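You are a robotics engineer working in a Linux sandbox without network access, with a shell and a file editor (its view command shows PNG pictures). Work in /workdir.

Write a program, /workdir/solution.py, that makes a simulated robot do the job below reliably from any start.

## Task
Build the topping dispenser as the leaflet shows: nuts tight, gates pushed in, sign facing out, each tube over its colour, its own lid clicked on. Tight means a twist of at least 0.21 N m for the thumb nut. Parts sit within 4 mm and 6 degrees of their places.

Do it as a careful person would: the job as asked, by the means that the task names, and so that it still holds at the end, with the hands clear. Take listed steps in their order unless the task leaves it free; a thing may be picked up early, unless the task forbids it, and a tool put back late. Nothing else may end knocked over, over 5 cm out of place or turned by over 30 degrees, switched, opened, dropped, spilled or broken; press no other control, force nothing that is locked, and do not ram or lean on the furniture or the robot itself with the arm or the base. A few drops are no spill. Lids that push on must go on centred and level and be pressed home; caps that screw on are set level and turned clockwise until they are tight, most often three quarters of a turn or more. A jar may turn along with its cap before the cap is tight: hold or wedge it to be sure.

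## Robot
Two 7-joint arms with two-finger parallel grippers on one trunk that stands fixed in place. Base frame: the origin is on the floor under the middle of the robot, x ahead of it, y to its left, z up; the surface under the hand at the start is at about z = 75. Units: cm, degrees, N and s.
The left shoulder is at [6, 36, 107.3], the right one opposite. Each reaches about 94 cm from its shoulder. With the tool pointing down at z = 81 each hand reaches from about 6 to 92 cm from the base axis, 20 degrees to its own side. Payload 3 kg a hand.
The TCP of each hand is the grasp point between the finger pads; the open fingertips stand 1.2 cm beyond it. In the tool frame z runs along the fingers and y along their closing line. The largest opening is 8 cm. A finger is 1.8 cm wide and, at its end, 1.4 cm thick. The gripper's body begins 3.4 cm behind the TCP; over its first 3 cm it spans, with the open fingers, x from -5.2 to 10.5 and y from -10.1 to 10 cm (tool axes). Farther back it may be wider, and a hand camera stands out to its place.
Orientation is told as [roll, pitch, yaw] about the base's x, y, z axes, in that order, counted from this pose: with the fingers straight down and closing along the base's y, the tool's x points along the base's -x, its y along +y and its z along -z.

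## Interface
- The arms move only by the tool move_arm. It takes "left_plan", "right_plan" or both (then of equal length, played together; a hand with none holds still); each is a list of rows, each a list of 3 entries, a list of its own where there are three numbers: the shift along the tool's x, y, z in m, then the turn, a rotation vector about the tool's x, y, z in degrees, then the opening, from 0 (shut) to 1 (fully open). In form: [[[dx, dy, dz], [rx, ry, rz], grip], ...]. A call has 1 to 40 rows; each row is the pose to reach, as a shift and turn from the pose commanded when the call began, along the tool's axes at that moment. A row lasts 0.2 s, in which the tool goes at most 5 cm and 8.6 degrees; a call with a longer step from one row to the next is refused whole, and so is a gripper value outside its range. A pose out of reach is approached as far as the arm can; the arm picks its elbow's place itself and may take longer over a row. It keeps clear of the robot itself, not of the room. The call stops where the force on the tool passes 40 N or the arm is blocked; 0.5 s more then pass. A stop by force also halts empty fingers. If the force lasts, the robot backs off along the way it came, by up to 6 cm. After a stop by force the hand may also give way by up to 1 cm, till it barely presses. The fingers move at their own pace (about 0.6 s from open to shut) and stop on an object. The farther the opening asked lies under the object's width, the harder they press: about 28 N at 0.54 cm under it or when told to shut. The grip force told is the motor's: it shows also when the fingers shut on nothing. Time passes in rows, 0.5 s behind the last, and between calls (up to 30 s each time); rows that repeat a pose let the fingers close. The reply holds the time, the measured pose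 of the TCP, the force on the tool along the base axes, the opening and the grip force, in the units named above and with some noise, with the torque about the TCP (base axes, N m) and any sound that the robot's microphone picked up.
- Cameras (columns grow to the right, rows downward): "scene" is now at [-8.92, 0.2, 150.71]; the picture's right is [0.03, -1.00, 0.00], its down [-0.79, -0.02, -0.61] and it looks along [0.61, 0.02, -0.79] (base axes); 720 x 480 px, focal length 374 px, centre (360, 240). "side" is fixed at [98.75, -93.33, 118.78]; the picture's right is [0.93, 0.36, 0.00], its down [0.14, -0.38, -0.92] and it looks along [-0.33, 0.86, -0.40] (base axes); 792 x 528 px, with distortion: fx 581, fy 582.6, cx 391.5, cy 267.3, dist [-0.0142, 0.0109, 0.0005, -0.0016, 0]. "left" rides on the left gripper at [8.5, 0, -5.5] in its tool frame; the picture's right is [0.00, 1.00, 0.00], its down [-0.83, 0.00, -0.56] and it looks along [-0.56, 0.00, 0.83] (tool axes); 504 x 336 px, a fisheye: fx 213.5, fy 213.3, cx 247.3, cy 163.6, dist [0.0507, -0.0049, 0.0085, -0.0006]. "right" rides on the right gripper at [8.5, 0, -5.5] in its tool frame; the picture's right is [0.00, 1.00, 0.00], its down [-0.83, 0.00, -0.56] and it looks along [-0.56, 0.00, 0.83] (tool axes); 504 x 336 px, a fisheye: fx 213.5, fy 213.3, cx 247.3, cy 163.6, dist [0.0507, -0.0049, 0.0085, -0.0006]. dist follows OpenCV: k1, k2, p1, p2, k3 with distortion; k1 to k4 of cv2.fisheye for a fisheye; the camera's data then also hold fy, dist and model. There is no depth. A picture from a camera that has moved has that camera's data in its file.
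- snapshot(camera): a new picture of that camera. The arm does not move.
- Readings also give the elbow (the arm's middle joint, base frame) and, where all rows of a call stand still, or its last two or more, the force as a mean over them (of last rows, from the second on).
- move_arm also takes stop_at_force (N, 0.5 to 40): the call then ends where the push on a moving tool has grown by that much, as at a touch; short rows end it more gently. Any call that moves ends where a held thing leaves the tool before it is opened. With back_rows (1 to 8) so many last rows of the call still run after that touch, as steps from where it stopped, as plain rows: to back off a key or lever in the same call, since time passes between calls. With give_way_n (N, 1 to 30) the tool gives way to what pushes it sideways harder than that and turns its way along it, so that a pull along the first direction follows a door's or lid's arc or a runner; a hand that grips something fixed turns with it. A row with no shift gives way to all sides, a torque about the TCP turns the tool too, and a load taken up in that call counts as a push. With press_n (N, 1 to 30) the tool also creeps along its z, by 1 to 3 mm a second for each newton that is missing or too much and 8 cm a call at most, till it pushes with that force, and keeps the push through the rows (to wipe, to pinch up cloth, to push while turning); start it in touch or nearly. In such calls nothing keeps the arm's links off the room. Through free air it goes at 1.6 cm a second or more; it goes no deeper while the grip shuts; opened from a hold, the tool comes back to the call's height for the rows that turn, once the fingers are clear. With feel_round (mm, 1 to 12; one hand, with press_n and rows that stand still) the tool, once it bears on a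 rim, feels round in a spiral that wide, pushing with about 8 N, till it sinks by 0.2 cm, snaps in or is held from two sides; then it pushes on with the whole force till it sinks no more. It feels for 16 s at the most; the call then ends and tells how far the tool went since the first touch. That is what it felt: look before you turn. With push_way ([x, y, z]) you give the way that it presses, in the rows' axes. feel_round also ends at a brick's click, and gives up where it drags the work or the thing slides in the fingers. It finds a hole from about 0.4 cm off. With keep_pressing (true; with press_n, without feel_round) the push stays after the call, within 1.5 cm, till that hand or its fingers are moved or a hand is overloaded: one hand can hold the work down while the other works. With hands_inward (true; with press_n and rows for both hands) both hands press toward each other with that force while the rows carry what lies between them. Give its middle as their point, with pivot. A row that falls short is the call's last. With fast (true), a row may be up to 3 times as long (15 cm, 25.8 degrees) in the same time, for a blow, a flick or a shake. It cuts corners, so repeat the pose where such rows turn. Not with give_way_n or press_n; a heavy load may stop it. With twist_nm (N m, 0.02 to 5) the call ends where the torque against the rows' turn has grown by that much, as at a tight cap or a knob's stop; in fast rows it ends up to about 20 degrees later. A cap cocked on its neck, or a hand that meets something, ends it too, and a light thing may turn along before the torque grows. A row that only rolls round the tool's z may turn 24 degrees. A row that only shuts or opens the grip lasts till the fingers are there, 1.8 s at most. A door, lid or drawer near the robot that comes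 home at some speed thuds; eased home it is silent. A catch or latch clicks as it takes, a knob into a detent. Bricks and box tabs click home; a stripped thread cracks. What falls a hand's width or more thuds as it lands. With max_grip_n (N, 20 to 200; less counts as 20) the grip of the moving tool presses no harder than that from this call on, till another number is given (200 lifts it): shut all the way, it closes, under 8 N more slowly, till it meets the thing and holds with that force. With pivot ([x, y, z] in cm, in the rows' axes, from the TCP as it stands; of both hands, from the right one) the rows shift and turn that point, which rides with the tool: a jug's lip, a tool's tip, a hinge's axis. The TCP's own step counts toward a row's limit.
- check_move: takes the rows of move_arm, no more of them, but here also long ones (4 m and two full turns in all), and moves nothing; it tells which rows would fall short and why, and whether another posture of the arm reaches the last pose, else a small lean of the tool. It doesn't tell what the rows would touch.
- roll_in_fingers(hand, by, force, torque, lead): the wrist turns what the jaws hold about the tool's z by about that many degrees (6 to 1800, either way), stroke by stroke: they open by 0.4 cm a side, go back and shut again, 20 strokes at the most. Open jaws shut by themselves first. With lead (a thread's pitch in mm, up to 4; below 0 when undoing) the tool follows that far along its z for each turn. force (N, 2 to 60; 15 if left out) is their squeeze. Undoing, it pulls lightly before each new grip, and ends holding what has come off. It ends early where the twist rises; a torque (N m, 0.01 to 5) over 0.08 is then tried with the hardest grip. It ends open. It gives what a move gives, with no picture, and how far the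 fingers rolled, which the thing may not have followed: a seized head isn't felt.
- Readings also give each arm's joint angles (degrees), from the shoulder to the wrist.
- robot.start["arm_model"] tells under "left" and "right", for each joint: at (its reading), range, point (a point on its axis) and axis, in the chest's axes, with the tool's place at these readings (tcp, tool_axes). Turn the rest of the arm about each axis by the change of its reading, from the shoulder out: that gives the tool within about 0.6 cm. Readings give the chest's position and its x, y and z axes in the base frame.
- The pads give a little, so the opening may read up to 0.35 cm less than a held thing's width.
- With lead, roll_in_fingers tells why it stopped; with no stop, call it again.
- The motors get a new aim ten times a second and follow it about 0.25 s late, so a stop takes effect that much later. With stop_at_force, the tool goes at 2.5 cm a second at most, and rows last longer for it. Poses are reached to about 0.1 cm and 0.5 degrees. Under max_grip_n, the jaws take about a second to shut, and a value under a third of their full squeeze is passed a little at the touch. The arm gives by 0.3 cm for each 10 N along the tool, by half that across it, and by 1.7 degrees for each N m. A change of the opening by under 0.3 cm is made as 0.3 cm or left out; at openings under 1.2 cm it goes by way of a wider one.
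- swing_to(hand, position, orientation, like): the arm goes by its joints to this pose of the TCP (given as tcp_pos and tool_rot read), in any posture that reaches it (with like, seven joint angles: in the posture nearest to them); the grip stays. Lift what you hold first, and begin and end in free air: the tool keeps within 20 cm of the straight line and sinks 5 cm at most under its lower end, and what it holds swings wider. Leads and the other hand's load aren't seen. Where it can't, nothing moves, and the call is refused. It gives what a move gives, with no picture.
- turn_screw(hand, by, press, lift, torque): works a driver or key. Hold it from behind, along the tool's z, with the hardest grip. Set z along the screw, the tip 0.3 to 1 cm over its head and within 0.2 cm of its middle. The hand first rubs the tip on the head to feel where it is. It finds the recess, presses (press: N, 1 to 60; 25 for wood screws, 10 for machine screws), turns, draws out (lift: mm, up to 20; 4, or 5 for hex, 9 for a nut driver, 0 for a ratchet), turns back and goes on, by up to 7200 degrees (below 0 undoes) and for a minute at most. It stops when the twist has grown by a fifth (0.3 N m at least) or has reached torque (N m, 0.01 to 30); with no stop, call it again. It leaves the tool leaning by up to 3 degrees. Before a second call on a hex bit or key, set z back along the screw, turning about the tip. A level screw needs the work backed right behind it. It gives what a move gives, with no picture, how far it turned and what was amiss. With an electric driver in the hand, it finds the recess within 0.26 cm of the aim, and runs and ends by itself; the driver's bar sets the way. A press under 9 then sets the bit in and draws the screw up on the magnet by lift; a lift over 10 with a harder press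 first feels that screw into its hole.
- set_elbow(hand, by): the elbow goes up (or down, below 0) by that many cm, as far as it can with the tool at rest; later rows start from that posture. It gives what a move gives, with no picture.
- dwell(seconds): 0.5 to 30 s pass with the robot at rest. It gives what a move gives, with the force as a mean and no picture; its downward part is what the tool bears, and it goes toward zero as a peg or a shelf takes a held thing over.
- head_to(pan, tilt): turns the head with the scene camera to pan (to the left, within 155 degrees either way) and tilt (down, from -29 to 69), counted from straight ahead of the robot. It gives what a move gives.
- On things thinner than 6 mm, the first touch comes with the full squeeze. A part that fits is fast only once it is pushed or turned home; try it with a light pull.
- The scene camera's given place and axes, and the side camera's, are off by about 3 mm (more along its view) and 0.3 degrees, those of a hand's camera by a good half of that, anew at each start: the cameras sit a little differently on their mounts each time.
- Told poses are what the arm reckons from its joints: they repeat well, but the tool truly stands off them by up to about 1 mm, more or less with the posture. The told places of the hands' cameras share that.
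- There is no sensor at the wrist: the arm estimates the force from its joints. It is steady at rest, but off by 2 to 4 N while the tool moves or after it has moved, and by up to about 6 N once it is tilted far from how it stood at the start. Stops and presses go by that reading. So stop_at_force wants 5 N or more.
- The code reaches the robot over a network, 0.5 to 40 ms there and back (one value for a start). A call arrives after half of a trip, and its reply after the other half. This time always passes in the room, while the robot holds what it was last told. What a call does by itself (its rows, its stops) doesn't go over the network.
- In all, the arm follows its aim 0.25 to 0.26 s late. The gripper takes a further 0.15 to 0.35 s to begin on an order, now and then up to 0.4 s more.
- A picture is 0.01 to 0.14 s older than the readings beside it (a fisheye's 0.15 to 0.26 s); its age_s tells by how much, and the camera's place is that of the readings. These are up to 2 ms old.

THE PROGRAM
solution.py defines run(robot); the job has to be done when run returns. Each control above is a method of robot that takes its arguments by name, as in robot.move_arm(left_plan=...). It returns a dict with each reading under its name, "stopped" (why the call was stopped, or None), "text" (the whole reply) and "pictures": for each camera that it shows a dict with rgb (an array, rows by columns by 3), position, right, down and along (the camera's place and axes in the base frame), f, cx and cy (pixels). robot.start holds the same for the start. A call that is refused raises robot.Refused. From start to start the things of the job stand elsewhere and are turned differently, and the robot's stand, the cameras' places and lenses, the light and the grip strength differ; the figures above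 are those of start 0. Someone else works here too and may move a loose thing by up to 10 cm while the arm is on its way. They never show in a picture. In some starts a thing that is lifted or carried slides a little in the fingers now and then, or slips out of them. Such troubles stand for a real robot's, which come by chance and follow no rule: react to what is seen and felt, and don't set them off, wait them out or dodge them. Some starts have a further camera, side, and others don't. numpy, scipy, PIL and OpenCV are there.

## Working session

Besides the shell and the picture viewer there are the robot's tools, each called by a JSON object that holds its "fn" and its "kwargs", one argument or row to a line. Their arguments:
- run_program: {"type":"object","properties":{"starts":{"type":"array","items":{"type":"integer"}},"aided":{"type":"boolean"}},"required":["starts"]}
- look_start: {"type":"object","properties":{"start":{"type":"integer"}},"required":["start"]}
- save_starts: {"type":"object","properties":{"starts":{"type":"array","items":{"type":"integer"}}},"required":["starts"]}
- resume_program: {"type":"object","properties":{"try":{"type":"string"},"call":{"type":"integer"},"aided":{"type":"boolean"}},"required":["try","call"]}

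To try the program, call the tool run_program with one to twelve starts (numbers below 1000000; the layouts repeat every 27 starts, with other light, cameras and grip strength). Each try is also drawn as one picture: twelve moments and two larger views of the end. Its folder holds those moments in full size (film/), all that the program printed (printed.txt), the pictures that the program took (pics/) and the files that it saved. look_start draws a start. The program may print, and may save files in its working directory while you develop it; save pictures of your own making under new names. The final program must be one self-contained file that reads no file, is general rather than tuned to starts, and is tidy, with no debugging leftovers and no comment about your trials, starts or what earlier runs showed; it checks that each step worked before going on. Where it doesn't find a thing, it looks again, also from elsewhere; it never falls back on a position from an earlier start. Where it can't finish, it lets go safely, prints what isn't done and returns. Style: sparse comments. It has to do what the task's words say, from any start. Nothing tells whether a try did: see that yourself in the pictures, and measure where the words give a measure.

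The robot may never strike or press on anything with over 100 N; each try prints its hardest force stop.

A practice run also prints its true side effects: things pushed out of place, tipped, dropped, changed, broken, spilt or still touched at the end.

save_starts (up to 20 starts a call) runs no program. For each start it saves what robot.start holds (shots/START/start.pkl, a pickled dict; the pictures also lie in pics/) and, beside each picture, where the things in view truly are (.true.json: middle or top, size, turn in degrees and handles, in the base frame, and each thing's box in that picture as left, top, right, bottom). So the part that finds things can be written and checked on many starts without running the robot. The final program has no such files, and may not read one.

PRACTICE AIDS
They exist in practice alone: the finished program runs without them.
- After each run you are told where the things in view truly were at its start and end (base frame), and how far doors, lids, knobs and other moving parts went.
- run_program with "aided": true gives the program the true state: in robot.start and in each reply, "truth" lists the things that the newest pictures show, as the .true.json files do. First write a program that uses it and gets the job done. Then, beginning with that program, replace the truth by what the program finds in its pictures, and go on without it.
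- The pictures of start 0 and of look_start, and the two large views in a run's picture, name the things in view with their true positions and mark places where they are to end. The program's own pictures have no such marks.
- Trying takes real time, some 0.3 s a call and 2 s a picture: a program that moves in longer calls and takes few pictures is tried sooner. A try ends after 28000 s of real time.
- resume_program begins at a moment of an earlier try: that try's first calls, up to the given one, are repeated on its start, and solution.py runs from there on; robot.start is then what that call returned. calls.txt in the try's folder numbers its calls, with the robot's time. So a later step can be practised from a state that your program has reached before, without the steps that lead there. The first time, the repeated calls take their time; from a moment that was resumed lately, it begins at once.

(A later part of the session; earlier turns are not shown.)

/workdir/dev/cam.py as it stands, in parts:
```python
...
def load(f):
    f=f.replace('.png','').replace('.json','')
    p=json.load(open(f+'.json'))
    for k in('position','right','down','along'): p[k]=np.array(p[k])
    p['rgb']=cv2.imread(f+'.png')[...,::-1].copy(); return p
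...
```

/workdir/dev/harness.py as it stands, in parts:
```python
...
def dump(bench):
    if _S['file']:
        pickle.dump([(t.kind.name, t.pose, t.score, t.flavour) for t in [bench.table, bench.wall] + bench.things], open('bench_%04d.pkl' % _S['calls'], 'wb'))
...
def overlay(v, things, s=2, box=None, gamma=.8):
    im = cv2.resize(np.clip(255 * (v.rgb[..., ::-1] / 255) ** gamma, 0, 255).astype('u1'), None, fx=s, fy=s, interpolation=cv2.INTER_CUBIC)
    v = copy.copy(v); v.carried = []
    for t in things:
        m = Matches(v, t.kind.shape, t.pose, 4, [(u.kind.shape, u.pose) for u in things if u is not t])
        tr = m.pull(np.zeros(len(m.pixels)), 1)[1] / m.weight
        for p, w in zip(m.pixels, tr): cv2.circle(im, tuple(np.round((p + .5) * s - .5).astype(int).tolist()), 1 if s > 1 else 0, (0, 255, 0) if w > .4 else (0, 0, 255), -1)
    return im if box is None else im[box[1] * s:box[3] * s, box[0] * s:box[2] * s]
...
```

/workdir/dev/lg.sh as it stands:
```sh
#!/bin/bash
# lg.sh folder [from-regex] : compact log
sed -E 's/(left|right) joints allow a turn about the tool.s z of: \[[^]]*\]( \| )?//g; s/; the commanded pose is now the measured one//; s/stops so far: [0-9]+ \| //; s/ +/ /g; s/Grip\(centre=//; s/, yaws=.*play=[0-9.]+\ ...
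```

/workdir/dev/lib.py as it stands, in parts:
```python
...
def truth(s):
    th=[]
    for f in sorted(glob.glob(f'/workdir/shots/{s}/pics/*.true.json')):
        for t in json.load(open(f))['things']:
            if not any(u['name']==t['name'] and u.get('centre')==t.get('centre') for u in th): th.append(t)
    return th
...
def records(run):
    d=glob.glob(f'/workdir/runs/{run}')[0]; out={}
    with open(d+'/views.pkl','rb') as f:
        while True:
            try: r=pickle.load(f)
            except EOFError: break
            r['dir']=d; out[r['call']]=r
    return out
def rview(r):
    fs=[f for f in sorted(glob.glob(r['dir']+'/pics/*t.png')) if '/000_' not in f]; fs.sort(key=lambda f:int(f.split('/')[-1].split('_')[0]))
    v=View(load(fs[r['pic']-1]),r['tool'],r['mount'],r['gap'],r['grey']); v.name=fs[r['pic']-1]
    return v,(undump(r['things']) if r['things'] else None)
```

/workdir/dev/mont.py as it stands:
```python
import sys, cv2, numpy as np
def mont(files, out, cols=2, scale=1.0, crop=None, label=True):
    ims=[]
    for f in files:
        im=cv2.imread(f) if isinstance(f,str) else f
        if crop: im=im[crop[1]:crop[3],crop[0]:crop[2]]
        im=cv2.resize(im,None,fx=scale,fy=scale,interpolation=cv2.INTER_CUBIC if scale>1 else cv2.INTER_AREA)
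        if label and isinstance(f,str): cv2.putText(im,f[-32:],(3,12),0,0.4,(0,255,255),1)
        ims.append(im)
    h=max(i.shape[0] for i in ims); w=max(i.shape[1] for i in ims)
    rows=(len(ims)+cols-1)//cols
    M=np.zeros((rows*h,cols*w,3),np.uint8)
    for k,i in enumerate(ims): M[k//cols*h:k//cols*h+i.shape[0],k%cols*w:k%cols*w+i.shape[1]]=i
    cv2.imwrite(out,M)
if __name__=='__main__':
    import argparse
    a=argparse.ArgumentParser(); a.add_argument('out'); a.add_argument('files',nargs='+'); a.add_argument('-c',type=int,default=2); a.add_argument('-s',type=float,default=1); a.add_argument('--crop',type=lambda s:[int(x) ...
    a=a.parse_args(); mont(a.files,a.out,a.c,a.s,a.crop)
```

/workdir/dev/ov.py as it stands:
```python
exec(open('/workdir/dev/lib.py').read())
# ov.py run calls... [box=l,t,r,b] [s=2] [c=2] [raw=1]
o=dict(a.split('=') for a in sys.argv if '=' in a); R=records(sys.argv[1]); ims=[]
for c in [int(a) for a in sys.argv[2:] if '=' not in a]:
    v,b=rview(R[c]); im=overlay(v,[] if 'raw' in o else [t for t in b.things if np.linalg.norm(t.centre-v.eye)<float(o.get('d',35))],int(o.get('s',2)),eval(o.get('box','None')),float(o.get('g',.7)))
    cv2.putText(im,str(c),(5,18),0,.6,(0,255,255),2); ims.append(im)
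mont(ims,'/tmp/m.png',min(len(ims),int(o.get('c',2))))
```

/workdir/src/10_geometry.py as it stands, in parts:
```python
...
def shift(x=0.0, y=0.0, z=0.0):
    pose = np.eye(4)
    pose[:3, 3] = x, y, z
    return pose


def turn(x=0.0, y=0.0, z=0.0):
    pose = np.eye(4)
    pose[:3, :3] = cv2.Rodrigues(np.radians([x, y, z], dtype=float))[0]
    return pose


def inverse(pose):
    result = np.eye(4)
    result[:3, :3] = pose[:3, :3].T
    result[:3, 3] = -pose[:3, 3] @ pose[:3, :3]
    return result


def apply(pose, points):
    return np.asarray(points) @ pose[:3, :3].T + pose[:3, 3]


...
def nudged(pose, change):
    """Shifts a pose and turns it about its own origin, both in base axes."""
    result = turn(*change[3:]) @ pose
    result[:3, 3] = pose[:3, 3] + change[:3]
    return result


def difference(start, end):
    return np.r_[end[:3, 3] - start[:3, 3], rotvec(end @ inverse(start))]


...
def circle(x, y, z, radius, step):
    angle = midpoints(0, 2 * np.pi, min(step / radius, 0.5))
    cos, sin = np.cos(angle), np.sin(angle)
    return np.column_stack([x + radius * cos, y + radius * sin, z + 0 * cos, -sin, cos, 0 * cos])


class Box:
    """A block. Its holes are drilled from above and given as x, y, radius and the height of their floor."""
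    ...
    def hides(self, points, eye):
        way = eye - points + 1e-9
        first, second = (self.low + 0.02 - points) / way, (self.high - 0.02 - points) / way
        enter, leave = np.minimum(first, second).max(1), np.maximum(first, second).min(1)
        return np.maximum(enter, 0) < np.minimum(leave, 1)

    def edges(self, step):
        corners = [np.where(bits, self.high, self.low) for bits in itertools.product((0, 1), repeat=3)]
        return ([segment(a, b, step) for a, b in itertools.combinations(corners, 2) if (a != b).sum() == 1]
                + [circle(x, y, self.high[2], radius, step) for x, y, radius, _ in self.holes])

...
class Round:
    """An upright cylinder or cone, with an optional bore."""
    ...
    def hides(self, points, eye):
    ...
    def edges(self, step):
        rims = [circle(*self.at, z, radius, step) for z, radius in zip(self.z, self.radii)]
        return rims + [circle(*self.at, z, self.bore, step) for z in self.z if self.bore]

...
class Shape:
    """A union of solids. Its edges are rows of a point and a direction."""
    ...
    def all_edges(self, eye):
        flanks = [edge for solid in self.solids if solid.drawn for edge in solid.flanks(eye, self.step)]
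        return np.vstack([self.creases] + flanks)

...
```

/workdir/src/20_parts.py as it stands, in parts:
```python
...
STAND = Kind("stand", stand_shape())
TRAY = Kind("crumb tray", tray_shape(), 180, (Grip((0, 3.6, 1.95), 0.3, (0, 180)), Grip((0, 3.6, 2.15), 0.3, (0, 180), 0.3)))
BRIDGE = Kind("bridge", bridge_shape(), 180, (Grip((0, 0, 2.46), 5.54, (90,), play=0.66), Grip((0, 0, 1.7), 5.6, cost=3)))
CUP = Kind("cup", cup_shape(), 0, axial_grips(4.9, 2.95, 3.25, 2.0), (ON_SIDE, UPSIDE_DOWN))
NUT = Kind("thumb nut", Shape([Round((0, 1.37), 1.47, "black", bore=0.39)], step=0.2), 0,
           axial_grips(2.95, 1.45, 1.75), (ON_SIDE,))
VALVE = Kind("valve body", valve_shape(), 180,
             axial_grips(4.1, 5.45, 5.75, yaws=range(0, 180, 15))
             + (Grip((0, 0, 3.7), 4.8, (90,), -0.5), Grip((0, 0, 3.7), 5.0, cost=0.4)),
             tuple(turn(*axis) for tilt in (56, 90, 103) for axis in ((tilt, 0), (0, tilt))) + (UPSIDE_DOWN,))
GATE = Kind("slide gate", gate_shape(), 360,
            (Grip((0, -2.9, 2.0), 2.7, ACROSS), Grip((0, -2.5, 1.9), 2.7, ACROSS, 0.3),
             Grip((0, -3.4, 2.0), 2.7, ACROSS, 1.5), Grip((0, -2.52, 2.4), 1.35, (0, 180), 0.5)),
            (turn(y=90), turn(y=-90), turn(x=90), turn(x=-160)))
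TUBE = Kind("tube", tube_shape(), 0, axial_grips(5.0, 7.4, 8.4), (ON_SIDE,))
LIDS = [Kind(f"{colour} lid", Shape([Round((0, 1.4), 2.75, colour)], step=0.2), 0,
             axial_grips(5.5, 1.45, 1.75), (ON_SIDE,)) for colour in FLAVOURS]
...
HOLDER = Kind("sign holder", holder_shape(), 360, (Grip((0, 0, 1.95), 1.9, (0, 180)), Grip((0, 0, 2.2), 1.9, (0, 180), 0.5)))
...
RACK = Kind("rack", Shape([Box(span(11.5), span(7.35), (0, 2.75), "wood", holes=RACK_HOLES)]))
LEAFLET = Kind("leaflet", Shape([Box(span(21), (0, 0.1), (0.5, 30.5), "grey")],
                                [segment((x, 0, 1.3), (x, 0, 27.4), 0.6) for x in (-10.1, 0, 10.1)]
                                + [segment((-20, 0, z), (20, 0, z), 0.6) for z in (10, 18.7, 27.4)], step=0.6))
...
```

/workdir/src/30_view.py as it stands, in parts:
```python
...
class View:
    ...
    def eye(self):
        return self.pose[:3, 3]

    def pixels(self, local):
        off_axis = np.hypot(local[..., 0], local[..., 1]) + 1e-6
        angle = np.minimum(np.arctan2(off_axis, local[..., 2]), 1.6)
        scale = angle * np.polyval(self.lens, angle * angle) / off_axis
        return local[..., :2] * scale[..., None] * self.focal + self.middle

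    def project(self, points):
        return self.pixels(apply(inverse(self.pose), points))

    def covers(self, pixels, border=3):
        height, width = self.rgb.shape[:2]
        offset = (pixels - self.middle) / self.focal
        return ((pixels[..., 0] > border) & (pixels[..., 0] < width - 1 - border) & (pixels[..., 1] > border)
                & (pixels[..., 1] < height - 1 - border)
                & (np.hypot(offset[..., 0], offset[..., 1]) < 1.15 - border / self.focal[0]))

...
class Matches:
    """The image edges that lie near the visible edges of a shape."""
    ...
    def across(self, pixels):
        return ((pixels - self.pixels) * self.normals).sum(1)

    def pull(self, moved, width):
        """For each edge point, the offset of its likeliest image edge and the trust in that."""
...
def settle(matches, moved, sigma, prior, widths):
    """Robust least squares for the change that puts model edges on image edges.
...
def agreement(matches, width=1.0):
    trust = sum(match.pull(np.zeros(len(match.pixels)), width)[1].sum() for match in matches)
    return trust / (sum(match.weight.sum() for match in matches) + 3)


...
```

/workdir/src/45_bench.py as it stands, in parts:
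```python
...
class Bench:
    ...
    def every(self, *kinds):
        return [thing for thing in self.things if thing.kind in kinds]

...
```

```bash
cd /workdir && cat > dev/measure.py <<'EOF'
exec(open('/workdir/dev/lib.py').read())
def pm(a): return (-a,a)
def stand(d):
    s=[Box(pm(d['L']),pm(d['W']),(0,d['T']))]
    for k in(-1,1):
        s+=[Round((d['T'],d['PH']),d['PR'],at=(k*d['PX'],d['PY'])),Round((d['PH'],d['SH']),d['SR'],at=(k*d['PX'],d['PY'])),
            Box(pm(d['GL']),(d['PY']+k*d['GY'],d['PY']+k*(d['GY']+d['GT'])),(d['T'],d['GH'])),
            Box((k*d['GX'],k*(d['GX']+d['GT'])),(d['PY']-d['GW'],d['PY']+d['GW']),(d['T'],d['GH'])),
            Box((k*d['C1'],k*d['C2']),(d['CY']-d['CO'],d['CY']+d['CO']),(d['T'],d['CH']))]
        s+=[Box((k*d['C0'],k*d['C1']),(d['CY']+j*d['CI'],d['CY']+j*d['CO']),(d['T'],d['CH'])) for j in(-1,1)]
    return Shape(s,step=.2)
def valve(d):
    return Shape([Round((0,d['Z0']),d['SR']),Box(pm(d['X']),pm(d['Y']),(d['Z0'],d['Z1'])),Box(pm(d['X']),pm(d['Y']),(d['Z2'],d['Z3'])),Round((d['Z3'],d['H']),d['R'],bore=d['B'])]+[Box((k*d['SX'],k*d['X']),pm(d['Y']),(d['Z1'],d['Z2'])) for k in(-1,1)],step=.2)
def gate(d): return Shape([Box(pm(d['X']),(d['HY'],d['Y']),(0,d['T'])),Box(pm(d['HX']),(-d['Y'],d['HY']),(0,d['H']))],step=.2)
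def cup(d): return Shape([Round((0,d['F']),d['R']),Round((d['F'],d['H']),d['R'],bore=d['B'])],step=.2)
def tube(d): return Shape([Round((0,d['Z0']),d['N']),Round((d['Z0'],d['Z1']),(d['N'],d['R'])),Round((d['Z1'],d['H']),d['R'])],step=.2)
def disc(d): return Shape([Round((0,d['H']),d['R'],bore=d.get('B',0))],step=.2)
def bridge(d): return Shape([Box(pm(d['L']),pm(d['W']),(0,d['T']))]+[Box((i*d['P']+k*d['R0'],i*d['P']+k*d['R1']),pm(d['RW']),(d['T'],d['RH'])) for i in(-1,0,1) for k in(-1,1)],[circle(i*d['P'],0,d['T'],d['HR'],.2) for i in(-1,0,1)]+[circle(i*d['PX'],0,d['T'],d['SR'],.2) for i in(-1,1)],step=.2)
def tray(d): return Shape([Box(pm(d['L']),pm(d['W']),(0,d['F']))]+[Box(pm(d['L']),(k*(d['W']-d['T']),k*d['W']),(d['F'],d['H'])) for k in(-1,1)]+[Box((k*(d['L']-d['T']),k*d['L']),pm(d['W']),(d['F'],d['H'])) for k in(-1,1)]+[Round((d['F'],d['RH']),d['RO'],bore=d['RI'],at=(i*d['P'],0)) for i in(-1,0,1)],step=.3)
def rack(d): return Shape([Box(pm(d['L']),pm(d['W']),(0,d['H']))],[circle(i*d['P'],d[a],d['H'],d[b],.3) for i in(-1,0,1) for a,b in(('Y1','R1'),('Y2','R2'))],step=.3)
def holder(d): return Shape([Box(pm(d['L']),pm(d['W']),(0,d['T'])),Box(pm(d['SL']),pm(d['ST']),(d['T'],d['SH']))]+[Box(pm(d['L']),(k*d['I'],k*d['O']),(d['T'],d['H'])) for k in(-1,1)],step=.25)
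lid=dict(H=1.4,R=2.75)
DIM={STAND:(stand,dict(L=15.75,W=6.04,T=1.5,PH=9.5,PR=.9,PX=14,PY=.8,SH=11.8,SR=.38,GL=6.05,GY=3.92,GT=.32,GH=1.9,GX=11.74,GW=2.5,C0=7.45,C1=9.15,C2=9.45,CY=-4.85,CO=.62,CI=.24,CH=2.8)),
VALVE:(valve,dict(Z0=2.2,SR=1.06,X=2.4,Y=2.5,Z1=2.66,Z2=3.52,Z3=4.04,H=5.5,R=2.06,B=1.56,SX=1.59)),GATE:(gate,dict(X=1.39,Y=3.18,HY=-1.85,T=.73,HX=1.34,H=2.53)),CUP:(cup,dict(F=.33,R=2.45,H=3.15,B=2.16)),
TUBE:(tube,dict(Z0=1.9,N=1.5,Z1=3.2,R=2.5,H=9.2)),BRIDGE:(bridge,dict(L=15.7,W=2.8,T=1.2,P=7.6,R0=2.52,R1=2.77,RW=2.2,RH=1.6,HR=1.15,PX=14,SR=.47)),TRAY:(tray,dict(L=11.5,W=3.72,F=.2,T=.24,H=1.65,RH=.5,RO=2.86,RI=2.62,P=7.6)),
RACK:(rack,dict(L=11.5,W=7.35,H=2.75,P=8.2,Y1=3.68,R1=1.62,Y2=-4.31,R2=1.23)),HOLDER:(holder,dict(L=6,W=2.24,T=.6,SL=9,ST=.2,SH=3.2,I=.4,O=.95,H=1.6)),NUT:(disc,dict(H=1.37,R=1.47,B=.39)),**{l:(disc,lid) for l in LIDS}}
class Indexed:
    def __init__(s,shape): s.shape=shape; s.step=shape.step
    def outline(s,eye):
        e=s.shape.all_edges(eye); e=np.c_[e,np.arange(len(e))]; return e[~s.shape.hides(e[:,:3],eye)]
def bundle(objs,views,rounds=6,fixed=(),camsig=(.2,.2,.25,.2,.2,.2),maxd=30,vs=.03,ds=.15,intr=(0,0,0,0),extra=()):
    """objs: [fn,dims,pose,sigma6,scene]; views have .cam, .scene, .told"""
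    cams=sorted({v.cam for v in views}); x=[];sig=[];idx={}
    def add(k,v,s): idx[k]=slice(len(x),len(x)+len(v)); x.extend(v); sig.extend(s)
    for c in cams: add(c,[0]*10,list(camsig)+list(intr))
    for v in views: add(v.name,[0]*3,[vs]*3); v.f0=getattr(v,'f0',v.focal.astype(float)); v.m0=getattr(v,'m0',v.middle.astype(float)); v.l0=getattr(v,'l0',v.lens.astype(float))
    for i,o in enumerate(objs):
        add(i,[0]*6,o[3])
        if id(o[1]) not in idx: add(id(o[1]),list(o[1].values()),[0 if (o[0].__name__+'.'+k) in fixed else ds for k in o[1]])
    x=np.array(x,float);x0=x.copy();sig=np.array(sig,float)
    @lru_cache(400)
    def shp(i,vals): return objs[i][0](dict(zip(objs[i][1],vals)))
    def state(x,i): return shp(i,tuple(x[idx[id(objs[i][1])]])),nudged(objs[i][2],x[idx[i]])
    def cam(x,v):
        c=x[idx[v.cam]]; v.focal=v.f0+c[6]; v.middle=v.m0+c[7:9]; v.lens=v.l0+np.array([0,0,0,c[9],0])
        return shift(*x[idx[v.name]])@v.told@nudged(np.eye(4),c[:6])
    for r in range(rounds):
        ms=[]
        for v in views:
            v.pose=cam(x,v); S=[j for j in range(len(objs)) if objs[j][4]==v.scene]
            for i in S:
                s,p=state(x,i); eye=apply(inverse(p),v.eye)
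                if np.linalg.norm(eye)>maxd: continue
                m=Matches(v,Indexed(s),p,7 if r<2 else 4,[state(x,j) for j in S if j!=i]+[e[:2] for e in extra if e[2]==v.scene]); m.i=i; m.eye=eye
                if len(m.pixels)>5: ms.append(m)
        def moved(c):
            out=[]
            for m in ms:
                if not(c[idx[m.i]].any() or c[idx[id(objs[m.i][1])]].any() or c[idx[m.view.cam]].any() or c[idx[m.view.name]].any()): out.append(np.zeros(len(m.pixels))); continue
                s,p=state(x+c,m.i); P=m.edges[:,:3]
                if c[idx[id(objs[m.i][1])]].any():
                    P=s.all_edges(m.eye); k=m.edges[:,6].astype(int); P=P[np.minimum(k,len(P)-1),:3]
                    bad=np.abs(P-m.edges[:,:3]).max(1)>.01; P[bad]=m.edges[bad,:3]
                C=cam(x+c,m.view); out.append(m.across(m.view.pixels(apply(inverse(C)@p,P))))
            return out
        sg=sig.copy()
        if r<2:
            for o in objs: sg[idx[id(o[1])]]=0
        x=x+settle(ms,moved,sg,x0-x,[4,2.5] if r<2 else [1.5,1] if r<4 else [.8])
    for v in views: v.pose=cam(x,v)
    for c in cams: print(c,np.array2string(x[idx[c]],precision=3))
    print('view shifts rms',np.array2string(np.std([x[idx[v.name]] for v in views],0),precision=3),'q %.3f'%agreement(ms,.5))
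    done=set()
    for i,o in enumerate(objs):
        s,p=state(x,i); o.append(p)
        if id(o[1]) in done and o[0] not in(stand,tray,bridge): continue
        print(o[0].__name__,P(p),'q %.2f'%agreement([m for m in ms if m.i==i]),'' if id(o[1]) in done else ' '.join(f'{k}={v:.2f}' for k,v in zip(o[1],x[idx[id(o[1])]]))); done.add(id(o[1]))
    return ms
def draw(v,ms,s=3,box=None):
    im=cv2.resize(np.clip(255*(v.rgb[...,::-1]/255)**.75,0,255).astype('u1'),None,fx=s,fy=s,interpolation=cv2.INTER_CUBIC)
    for m in ms:
        if m.view is v:
            t=m.pull(np.zeros(len(m.pixels)),1)[1]/m.weight
            for p,w in zip(m.pixels,t): cv2.circle(im,tuple(np.round((p+.5)*s-.5).astype(int).tolist()),1,(0,255,0) if w>.4 else (0,0,255),-1)
    return im if box is None else im[box[1]*s:box[3]*s,box[0]*s:box[2]*s]
def scene(run,s):
    R=records(run); views=[]
    for r in R.values():
        v,b1=rview(r); p=load(v.name); t=np.eye(4); t[:3]=np.column_stack([p[k] for k in("right","down","along","position")]); u,_,w=np.linalg.svd(t[:3,:3]); t[:3,:3]=u@w
        v.told=t; v.cam=f'{s}{r["hand"]}'; v.scene=s; v.used=v.pose; views.append(v)
        if b1: b=b1
    objs=[[*DIM[t.kind],t.pose,[.4,.4,.01,0,0,2 if t.kind.period else 0],s] for t in b.things if t.kind in DIM]
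    return views,objs,[(t.kind.shape,t.pose,s) for t in b.every(LEAFLET)]
EOF
cat > dev/m2.py <<'EOF'
exec(open('/workdir/dev/measure.py').read())
views,objs,extra=[a+b for a,b in zip(scene('014_start10',10),scene('014_start20',20))]
for c in sorted({v.cam for v in views}):
    v=[v for v in views if v.cam==c][-1]; print('used',c,difference(np.eye(4),inverse(v.told)@v.used))
ms=bundle(objs,views,extra=extra,intr=eval(sys.argv[1]),maxd=32)
pickle.dump({v.name:(v.pose,v.focal,v.middle,v.lens) for v in views},open('/tmp/b%s.pkl'%sys.argv[2],'wb'))
for s in (10,20): print([(t['name'],t.get('centre'),t.get('size'),t.get('turn')) for t in truth(s) if 'stand' in t['name'] or 'tray' in t['name'] or 'bridge' in t['name']])
EOF
(time python dev/m2.py "(0,0,0,0)" 0 > /tmp/o0.txt 2>&1 &  python dev/m2.py "(2,2,2,.01)" 1 > /tmp/o1.txt 2>&1; wait); cat /tmp/o0.txt /tmp/o1.txt
```

```text
used 10left [ 0.04 -0.09  0.17  0.03 -0.05 -0.02]
used 10right [ 0.01 -0.09 -0.26 -0.06 -0.03 -0.07]
used 20left [ 0.06  0.03 -0.01  0.14  0.04  0.06]
used 20right [-0.07  0.06 -0.16  0.13 -0.11 -0.07]
10left [-0.032 -0.138  0.027 -0.154  0.121 -0.13   0.     0.     0.     0.   ]
10right [-0.038 -0.064 -0.24  -0.179  0.238  0.043  0.     0.     0.     0.   ]
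20left [ 0.086 -0.054 -0.091 -0.1    0.026 -0.162  0.     0.     0.     0.   ]
20right [-0.039  0.035 -0.201 -0.005  0.015  0.067  0.     0.     0.     0.   ]
view shifts rms [0.018 0.022 0.02 ] q 0.564
stand (63.21 7.36 75.01|79.9 t0.0) q 0.68 L=15.72 W=6.03 T=1.42 PH=9.30 PR=0.88 PX=14.00 PY=0.71 SH=11.64 SR=0.36 GL=6.02 GY=3.94 GT=0.32 GH=1.49 GX=11.72 GW=2.52 C0=7.42 C1=9.07 C2=9.35 CY=-4.91 CO=0.63 CI=0.32 CH=2.77
rack (53.93 39.44 74.99|90.0 t0.0) q 0.80 L=11.50 W=7.00 H=2.71 P=8.19 Y1=3.99 R1=1.64 Y2=-4.03 R2=1.26
bridge (49.97 8.42 75.00|89.9 t0.0) q 0.77 L=15.71 W=2.80 T=1.10 P=7.55 R0=2.61 R1=2.69 RW=2.27 RH=1.40 HR=1.15 PX=13.98 SR=0.43
holder (65.25 -22.86 74.99|97.7 t0.0) q 0.74 L=5.99 W=2.19 T=0.53 SL=8.97 ST=0.20 SH=3.13 I=0.25 O=0.93 H=1.45
tray (82.63 -14.06 74.99|60.5 t0.0) q 0.54 L=11.41 W=3.63 F=0.11 T=0.24 H=1.52 RH=0.44 RO=2.67 RI=2.64 P=7.62
disc (44.17 -41.83 75.00|0.0 t0.0) q 0.81 H=1.33 R=2.80
cup (59.58 -37.41 75.00|0.0 t0.0) q 0.73 F=0.42 R=2.43 H=3.13 B=2.18
valve (57.78 57.22 75.01|176.2 t0.0) q 0.69 Z0=2.15 SR=1.03 X=2.42 Y=2.47 Z1=2.68 Z2=3.48 Z3=4.01 H=5.43 R=2.05 B=1.61 SX=1.54
gate (37.72 46.57 75.00|-149.1 t0.0) q 0.70 X=1.40 Y=3.17 HY=-1.90 T=0.64 HX=1.36 H=2.47
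tube (49.70 60.75 75.00|0.0 t0.0) q 0.59 Z0=1.70 N=1.45 Z1=2.95 R=2.46 H=9.15
disc (77.33 2.32 75.00|-0.0 t0.0) q 0.74 H=1.69 R=1.44 B=0.36
stand (61.69 5.87 75.01|86.3 t0.0) q 0.66 
bridge (49.58 8.97 75.00|89.4 t0.0) q 0.76 
tray (85.66 -11.43 75.01|174.6 t0.0) q 0.56 
[('dispenser stand', [63.2, 7.4, 80.9], [31.6, 12.2, 11.8], None), ('crumb tray', [82.8, -14.1, 75.8], [23.2, 7.6, 1.7], None), ('dispenser bridge', [50.0, 8.4, 75.8], [31.4, 5.6, 1.6], None)]
[('dispenser stand', [61.7, 5.9, 80.9], [31.6, 12.2, 11.8], None), ('crumb tray', [85.5, -11.4, 75.8], [23.2, 7.6, 1.7], None), ('dispenser bridge', [49.6, 9.0, 75.8], [31.4, 5.6, 1.6], None)]
used 10left [ 0.04 -0.09  0.17  0.03 -0.05 -0.02]
used 10right [ 0.01 -0.09 -0.26 -0.06 -0.03 -0.07]
used 20left [ 0.06  0.03 -0.01  0.14  0.04  0.06]
used 20right [-0.07  0.06 -0.16  0.13 -0.11 -0.07]
10left [-0.056 -0.153 -0.022 -0.202 -0.167 -0.137  0.756 -1.31  -0.012 -0.002]
10right [-0.03  -0.095 -0.233 -0.114  0.231  0.033  0.43   0.028 -0.479 -0.002]
20left [ 0.047 -0.088 -0.141 -0.079 -0.274 -0.178  0.821 -1.495 -0.424 -0.002]
20right [-0.061  0.007 -0.16  -0.007  0.009  0.054  0.026 -0.226 -0.215 -0.002]
view shifts rms [0.019 0.021 0.02 ] q 0.566
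stand (63.21 7.36 75.01|79.9 t0.0) q 0.68 L=15.72 W=6.02 T=1.43 PH=9.30 PR=0.88 PX=14.00 PY=0.71 SH=11.62 SR=0.37 GL=6.01 GY=3.95 GT=0.30 GH=1.51 GX=11.69 GW=2.51 C0=7.41 C1=9.07 C2=9.37 CY=-4.91 CO=0.63 CI=0.32 CH=2.77
rack (53.93 39.44 74.99|90.0 t0.0) q 0.80 L=11.50 W=7.00 H=2.70 P=8.19 Y1=3.99 R1=1.64 Y2=-4.03 R2=1.26
bridge (49.98 8.43 74.99|89.9 t0.0) q 0.77 L=15.71 W=2.80 T=1.10 P=7.56 R0=2.63 R1=2.66 RW=2.28 RH=1.38 HR=1.16 PX=13.98 SR=0.43
holder (65.25 -22.85 74.99|97.7 t0.0) q 0.74 L=5.98 W=2.19 T=0.52 SL=8.97 ST=0.20 SH=3.12 I=0.26 O=0.93 H=1.45
tray (82.63 -14.05 75.00|60.4 t0.0) q 0.55 L=11.41 W=3.59 F=0.13 T=0.04 H=1.49 RH=0.46 RO=2.67 RI=2.64 P=7.65
disc (44.20 -41.81 75.00|0.0 t0.0) q 0.82 H=1.34 R=2.80
cup (59.58 -37.40 75.00|0.0 t0.0) q 0.73 F=0.42 R=2.42 H=3.12 B=2.18
valve (57.79 57.24 75.01|176.2 t0.0) q 0.69 Z0=2.14 SR=1.04 X=2.42 Y=2.48 Z1=2.67 Z2=3.47 Z3=4.01 H=5.42 R=2.05 B=1.61 SX=1.55
gate (37.74 46.55 75.00|-149.1 t0.0) q 0.70 X=1.40 Y=3.17 HY=-1.90 T=0.64 HX=1.36 H=2.47
tube (49.71 60.73 75.00|0.0 t0.0) q 0.61 Z0=1.71 N=1.45 Z1=2.96 R=2.46 H=9.16
disc (77.31 2.32 75.00|-0.0 t0.0) q 0.75 H=1.68 R=1.44 B=0.36
stand (61.69 5.87 75.01|86.3 t0.0) q 0.66 
bridge (49.59 8.97 75.01|89.4 t0.0) q 0.76 
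tray (85.67 -11.42 75.00|174.6 t0.0) q 0.56 
[('dispenser stand', [63.2, 7.4, 80.9], [31.6, 12.2, 11.8], None), ('crumb tray', [82.8, -14.1, 75.8], [23.2, 7.6, 1.7], None), ('dispenser bridge', [50.0, 8.4, 75.8], [31.4, 5.6, 1.6], None)]
[('dispenser stand', [61.7, 5.9, 80.9], [31.6, 12.2, 11.8], None), ('crumb tray', [85.5, -11.4, 75.8], [23.2, 7.6, 1.7], None), ('dispenser bridge', [49.6, 9.0, 75.8], [31.4, 5.6, 1.6], None)]
real	0m57.042s
user	0m51.786s
sys	0m4.119s
```

```bash
cd /workdir && cat > /tmp/t1.py <<'EOF'
exec(open('/workdir/dev/measure.py').read())
views,objs,extra=[a+b for a,b in zip(scene('014_start10',10),scene('014_start20',20))]
B=pickle.load(open('/tmp/b0.pkl','rb'))
for v in views: v.pose=B[v.name][0]
T={10:shift(82.8,-14.1,75)@turn(z=60.5),20:shift(85.5,-11.4,75)@turn(z=174.6)}
L=sorted(views,key=lambda v:np.linalg.norm(v.eye-T[v.scene][:3,3])+100*(1-v.covers(v.project(T[v.scene][:3,3]),30)))
ims=[]
for v in L[:4]:
    print(v.name[-30:],apply(inverse(T[v.scene]),v.eye))
    ims.append(overlay(v,[],2))
mont(ims,'/tmp/m.png',2)
EOF
python /tmp/t1.py
```

```text
014_start10/pics/110_right.png [-0.57  4.12 20.31]
014_start10/pics/107_right.png [-8.73  8.96 20.28]
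014_start10/pics/082_right.png [-12.66   7.22  20.59]
014_start20/pics/108_right.png [14.16  7.09 20.27]
```

View /tmp/m.png

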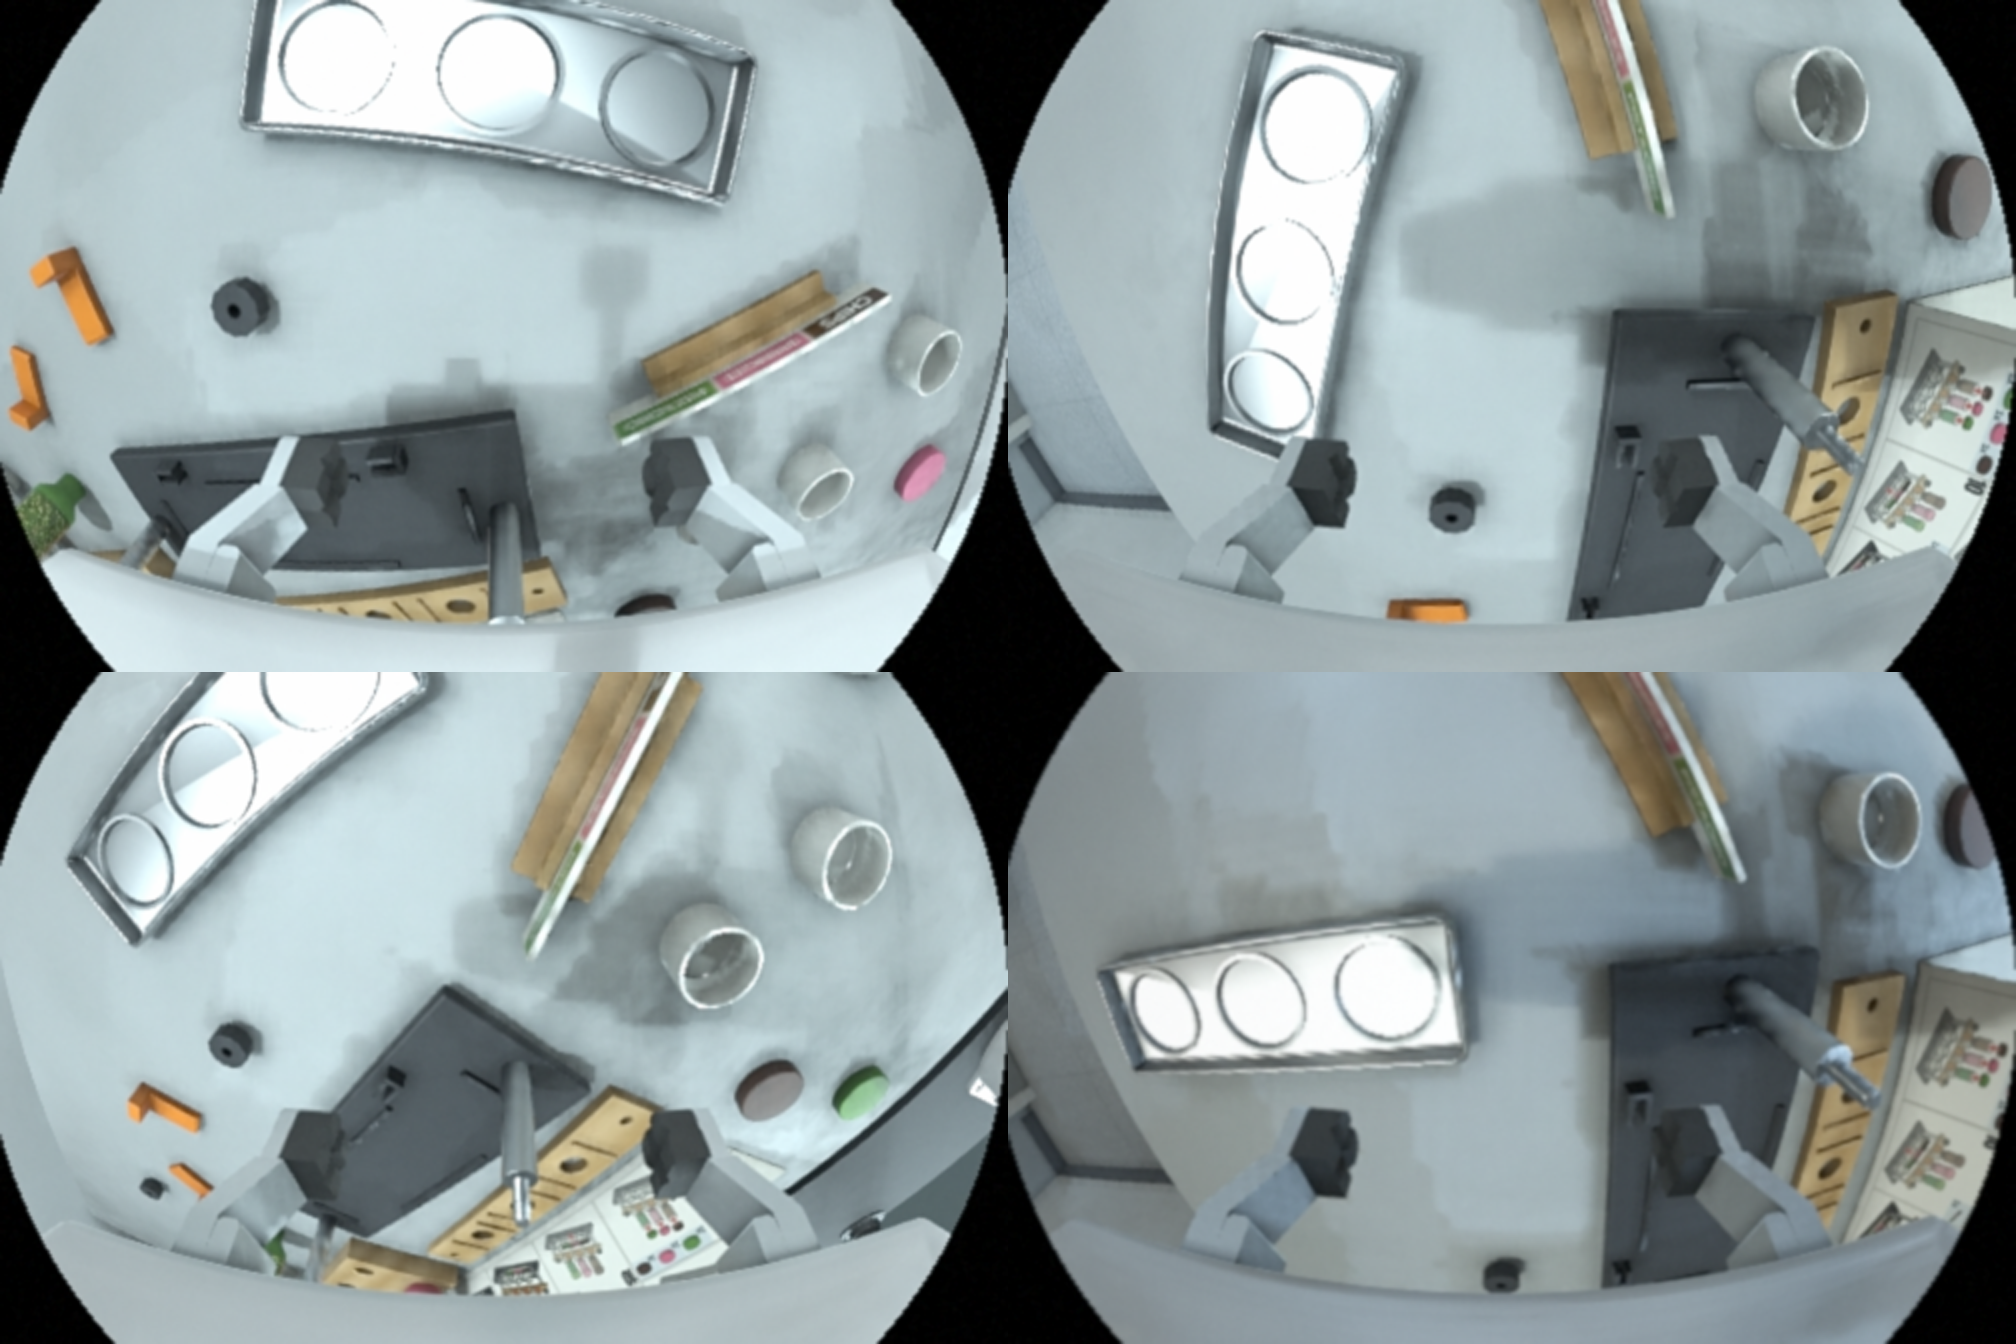

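```bash
cd /workdir && dev/lg.sh runs/013_start10 "STEP 1" | head -40; cat > /tmp/t1.py <<'EOF'
exec(open('/workdir/dev/measure.py').read())
views,objs,extra=[a+b for a,b in zip(scene('014_start10',10),scene('014_start20',20))]
B=pickle.load(open('/tmp/b0.pkl','rb'))
for v in views: v.pose=B[v.name][0]
T={10:shift(82.8,-14.1,75)@turn(z=60.5),20:shift(85.5,-11.4,75)@turn(z=174.6)}
sh=tray(dict(L=11.6,W=3.8,F=.25,T=.25,H=1.68,RH=.5,RO=2.86,RI=2.62,P=7.6))
ims=[]
for s in T:
    ms=[Matches(v,sh,T[s],8) for v in views if v.scene==s and np.linalg.norm(v.eye-T[s][:3,3])<40]
    g=np.arange(-.4,.41,.05)
    S=np.array([[sum(m.pull(m.across(m.view.project(apply(shift(x,y)@T[s],m.edges[:,:3]))),.7)[1].sum() for m in ms) for y in g] for x in g])
    print(s,len(ms),[g[k] for k in np.unravel_index(S.argmax(),S.shape)]); print((S/S.max()*99).astype(int))
EOF
python /tmp/t1.py
```

```text
[19] STEP 1 crumb tray
[19] take crumb tray (82.47 -14.27 75.00|60.9 t0.0) right (0, 3.6, 2.15), width=0.3 lean 0 1.10
[22] refit crumb tray (82.60 -14.26 74.97|60.5 t0.0) [ 0.13 0.01 -0.03 0. 0. -0.35] 0.61
[24] refit crumb tray (82.71 -14.01 75.07|60.5 t0.0) [ 0.11 0.25 0.07 0. 0. -0.06] 0.56
[29] {'saf': 6} right [79.61, -12.27, 77.07] F [-0.7, -1.8, 1.1] gap 1.90 
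[33] gripped 0.25 36.8 [-0.2 -0.8 1.1] [-0.01 0.07 0.04 0.48 -0.16 0.13]
[36] hold [ 0.27 0.06 0.16 -1.01 0.85 0.46] 0.42 gap 0.25
[36] refit stand (63.35 7.17 75.01|79.3 t0.0) [ 0.16 -0.05 0.01 0. 0. -0.62] 0.32
[36] refit stand (63.39 7.19 75.00|79.9 t0.0) [0.04 0.02 0. 0. 0. 0.61] 0.31
[38] hold [ 0.05 0.07 0.26 -1.26 1.7 -0.24] 0.44 gap 0.25
[38] refit stand (63.44 7.21 75.00|80.9 t0.0) [0.05 0.02 0. 0. 0. 0.99] 0.39
[43] {'saf': 7} right [59.09, 8.17, 79.25] F [0.7, -1.6, -0.6] gap 0.25 stopped in row 8 (right hand): the force on the tool changed by as much as was asked; the commanded pose now lies on the row's line, as far along as the tool 
[43] short 0.32
[44] {'press_n': 10, 'feel_round': 4, 'push_way': [0.05, 0.04, 1.0]} right [58.95, 8.0, 79.2] F [0.7, -0.9, -1.0] gap 0.25 the right tool went since the first touch: [-0.14, -0.18, -0.03] | stopped in row 3 (right hand): it sank a
[44] felt 0.27 [ 0.19 0.11 0.04 0.05 -0.96 0.94]
[44] Traceback (most recent call last):
 File "solution.py", line 1742, in run
 try: (globals().get('practice') or _run)(robot)
 ~~~~~~~~~~~~~~~~~~~~~~~~~~~~~~~~~~~^^^^^^^
 File "solution.py", line 1690, in run
 Builder(robot).build()
 ~~~~~~~~~~~~~~~~~~~~^^
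 File "solution.py", line 1686, in build
 step()
 ~~~~^^
 File "solution.py", line 1667, in fit
 self.fitted[kind, place] = self.install(loose, seat, finish or self.slide_in, most_lean)
 ~~~~~~~~~~~~^^^^^^^^^^^^^^^^^^^^^^^^^^^^^^^^^^^^^^^^^^^^^^^^^
 File "solution.py", line 1627, in install
 finish(hand, seat)
 ~~~~~~^^^^^^^^^^^^
 File "solution.py", line 1589, in slide_in
 raise Trouble(f"the {hand.load.kind.name} doesn't go home")
<run_path>.Trouble: the crumb tray doesn't go home

[44] end; cpu 17.35
10 15 [np.float64(-0.15000000000000008), np.float64(-0.15000000000000008)]
[[75 77 80 82 84 85 86 87 88 88 88 87 84 81 77 73 70]
 [79 80 81 82 84 85 87 88 90 91 90 89 86 83 80 77 74]
 [83 84 84 85 85 86 88 90 91 92 92 90 87 84 82 80 76]
 [83 86 88 89 90 90 90 91 92 93 92 89 86 84 83 81 78]
 [80 85 89 93 95 95 94 93 93 93 91 88 85 84 83 81 79]
 [77 81 86 92 97 99 97 96 95 93 90 86 83 82 82 80 78]
 [75 78 82 88 94 97 98 98 97 95 91 86 82 81 80 78 76]
 [76 77 80 84 89 92 95 96 97 96 93 88 83 80 78 76 74]
 [76 78 80 82 85 88 90 92 94 94 92 89 86 82 77 74 72]
 [74 77 80 82 84 86 87 88 88 88 88 88 87 84 79 75 71]
 [71 74 78 80 83 85 85 84 83 82 83 83 84 83 80 77 73]
 [68 71 74 77 81 83 83 82 80 78 78 78 78 78 78 76 74]
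 [67 69 72 75 77 79 80 79 78 77 75 73 72 72 72 72 72]
 [67 68 70 72 74 74 75 75 75 75 73 71 68 67 66 66 68]
 [66 67 69 71 71 70 69 69 71 71 70 69 67 64 62 62 63]
 [64 66 68 68 68 67 66 66 66 66 66 65 64 63 62 61 60]
 [63 65 66 66 65 64 64 64 63 62 61 61 61 61 61 61 60]]
20 16 [np.float64(-1.1102230246251565e-16), np.float64(-0.0500000000000001)]
[[71 76 80 81 80 79 81 84 83 80 77 77 79 78 75 71 67]
 [73 78 81 82 81 81 83 85 84 80 78 78 80 78 75 71 68]
 [74 80 83 83 83 82 85 87 86 82 79 80 81 79 76 72 68]
 [76 80 83 84 84 85 88 90 88 84 82 82 83 81 77 73 70]
 [76 81 84 85 86 88 91 93 91 87 84 85 84 82 78 74 71]
 [78 82 85 87 89 91 94 96 93 89 86 86 86 83 78 74 71]
 [80 84 88 90 91 93 97 98 95 91 89 89 87 83 79 75 71]
 [82 87 90 92 93 95 97 98 96 92 91 91 89 85 80 76 72]
 [83 88 91 93 93 94 97 99 96 93 92 92 90 86 81 77 74]
 [83 88 91 91 91 93 97 98 96 93 92 92 91 87 82 78 75]
 [82 86 89 89 90 92 96 97 95 92 91 91 89 86 82 78 74]
 [81 85 87 88 88 91 95 96 93 89 88 89 87 84 80 76 73]
 [81 85 86 86 86 90 93 94 90 87 87 87 86 82 79 75 72]
 [80 84 85 85 85 89 92 92 88 85 86 86 85 81 78 74 71]
 [79 82 83 83 84 88 91 89 86 84 85 85 84 80 76 73 70]
 [76 80 80 80 82 86 88 87 83 82 83 83 81 78 74 71 69]
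 [74 76 77 77 79 83 86 84 80 79 80 80 78 75 71 69 67]]
```

```bash
cd /workdir && python dev/ov.py 013_start10 22 24 36 38 raw=1 s=2 g=1 box=20,0,484,280
```

```text
(no output)
```

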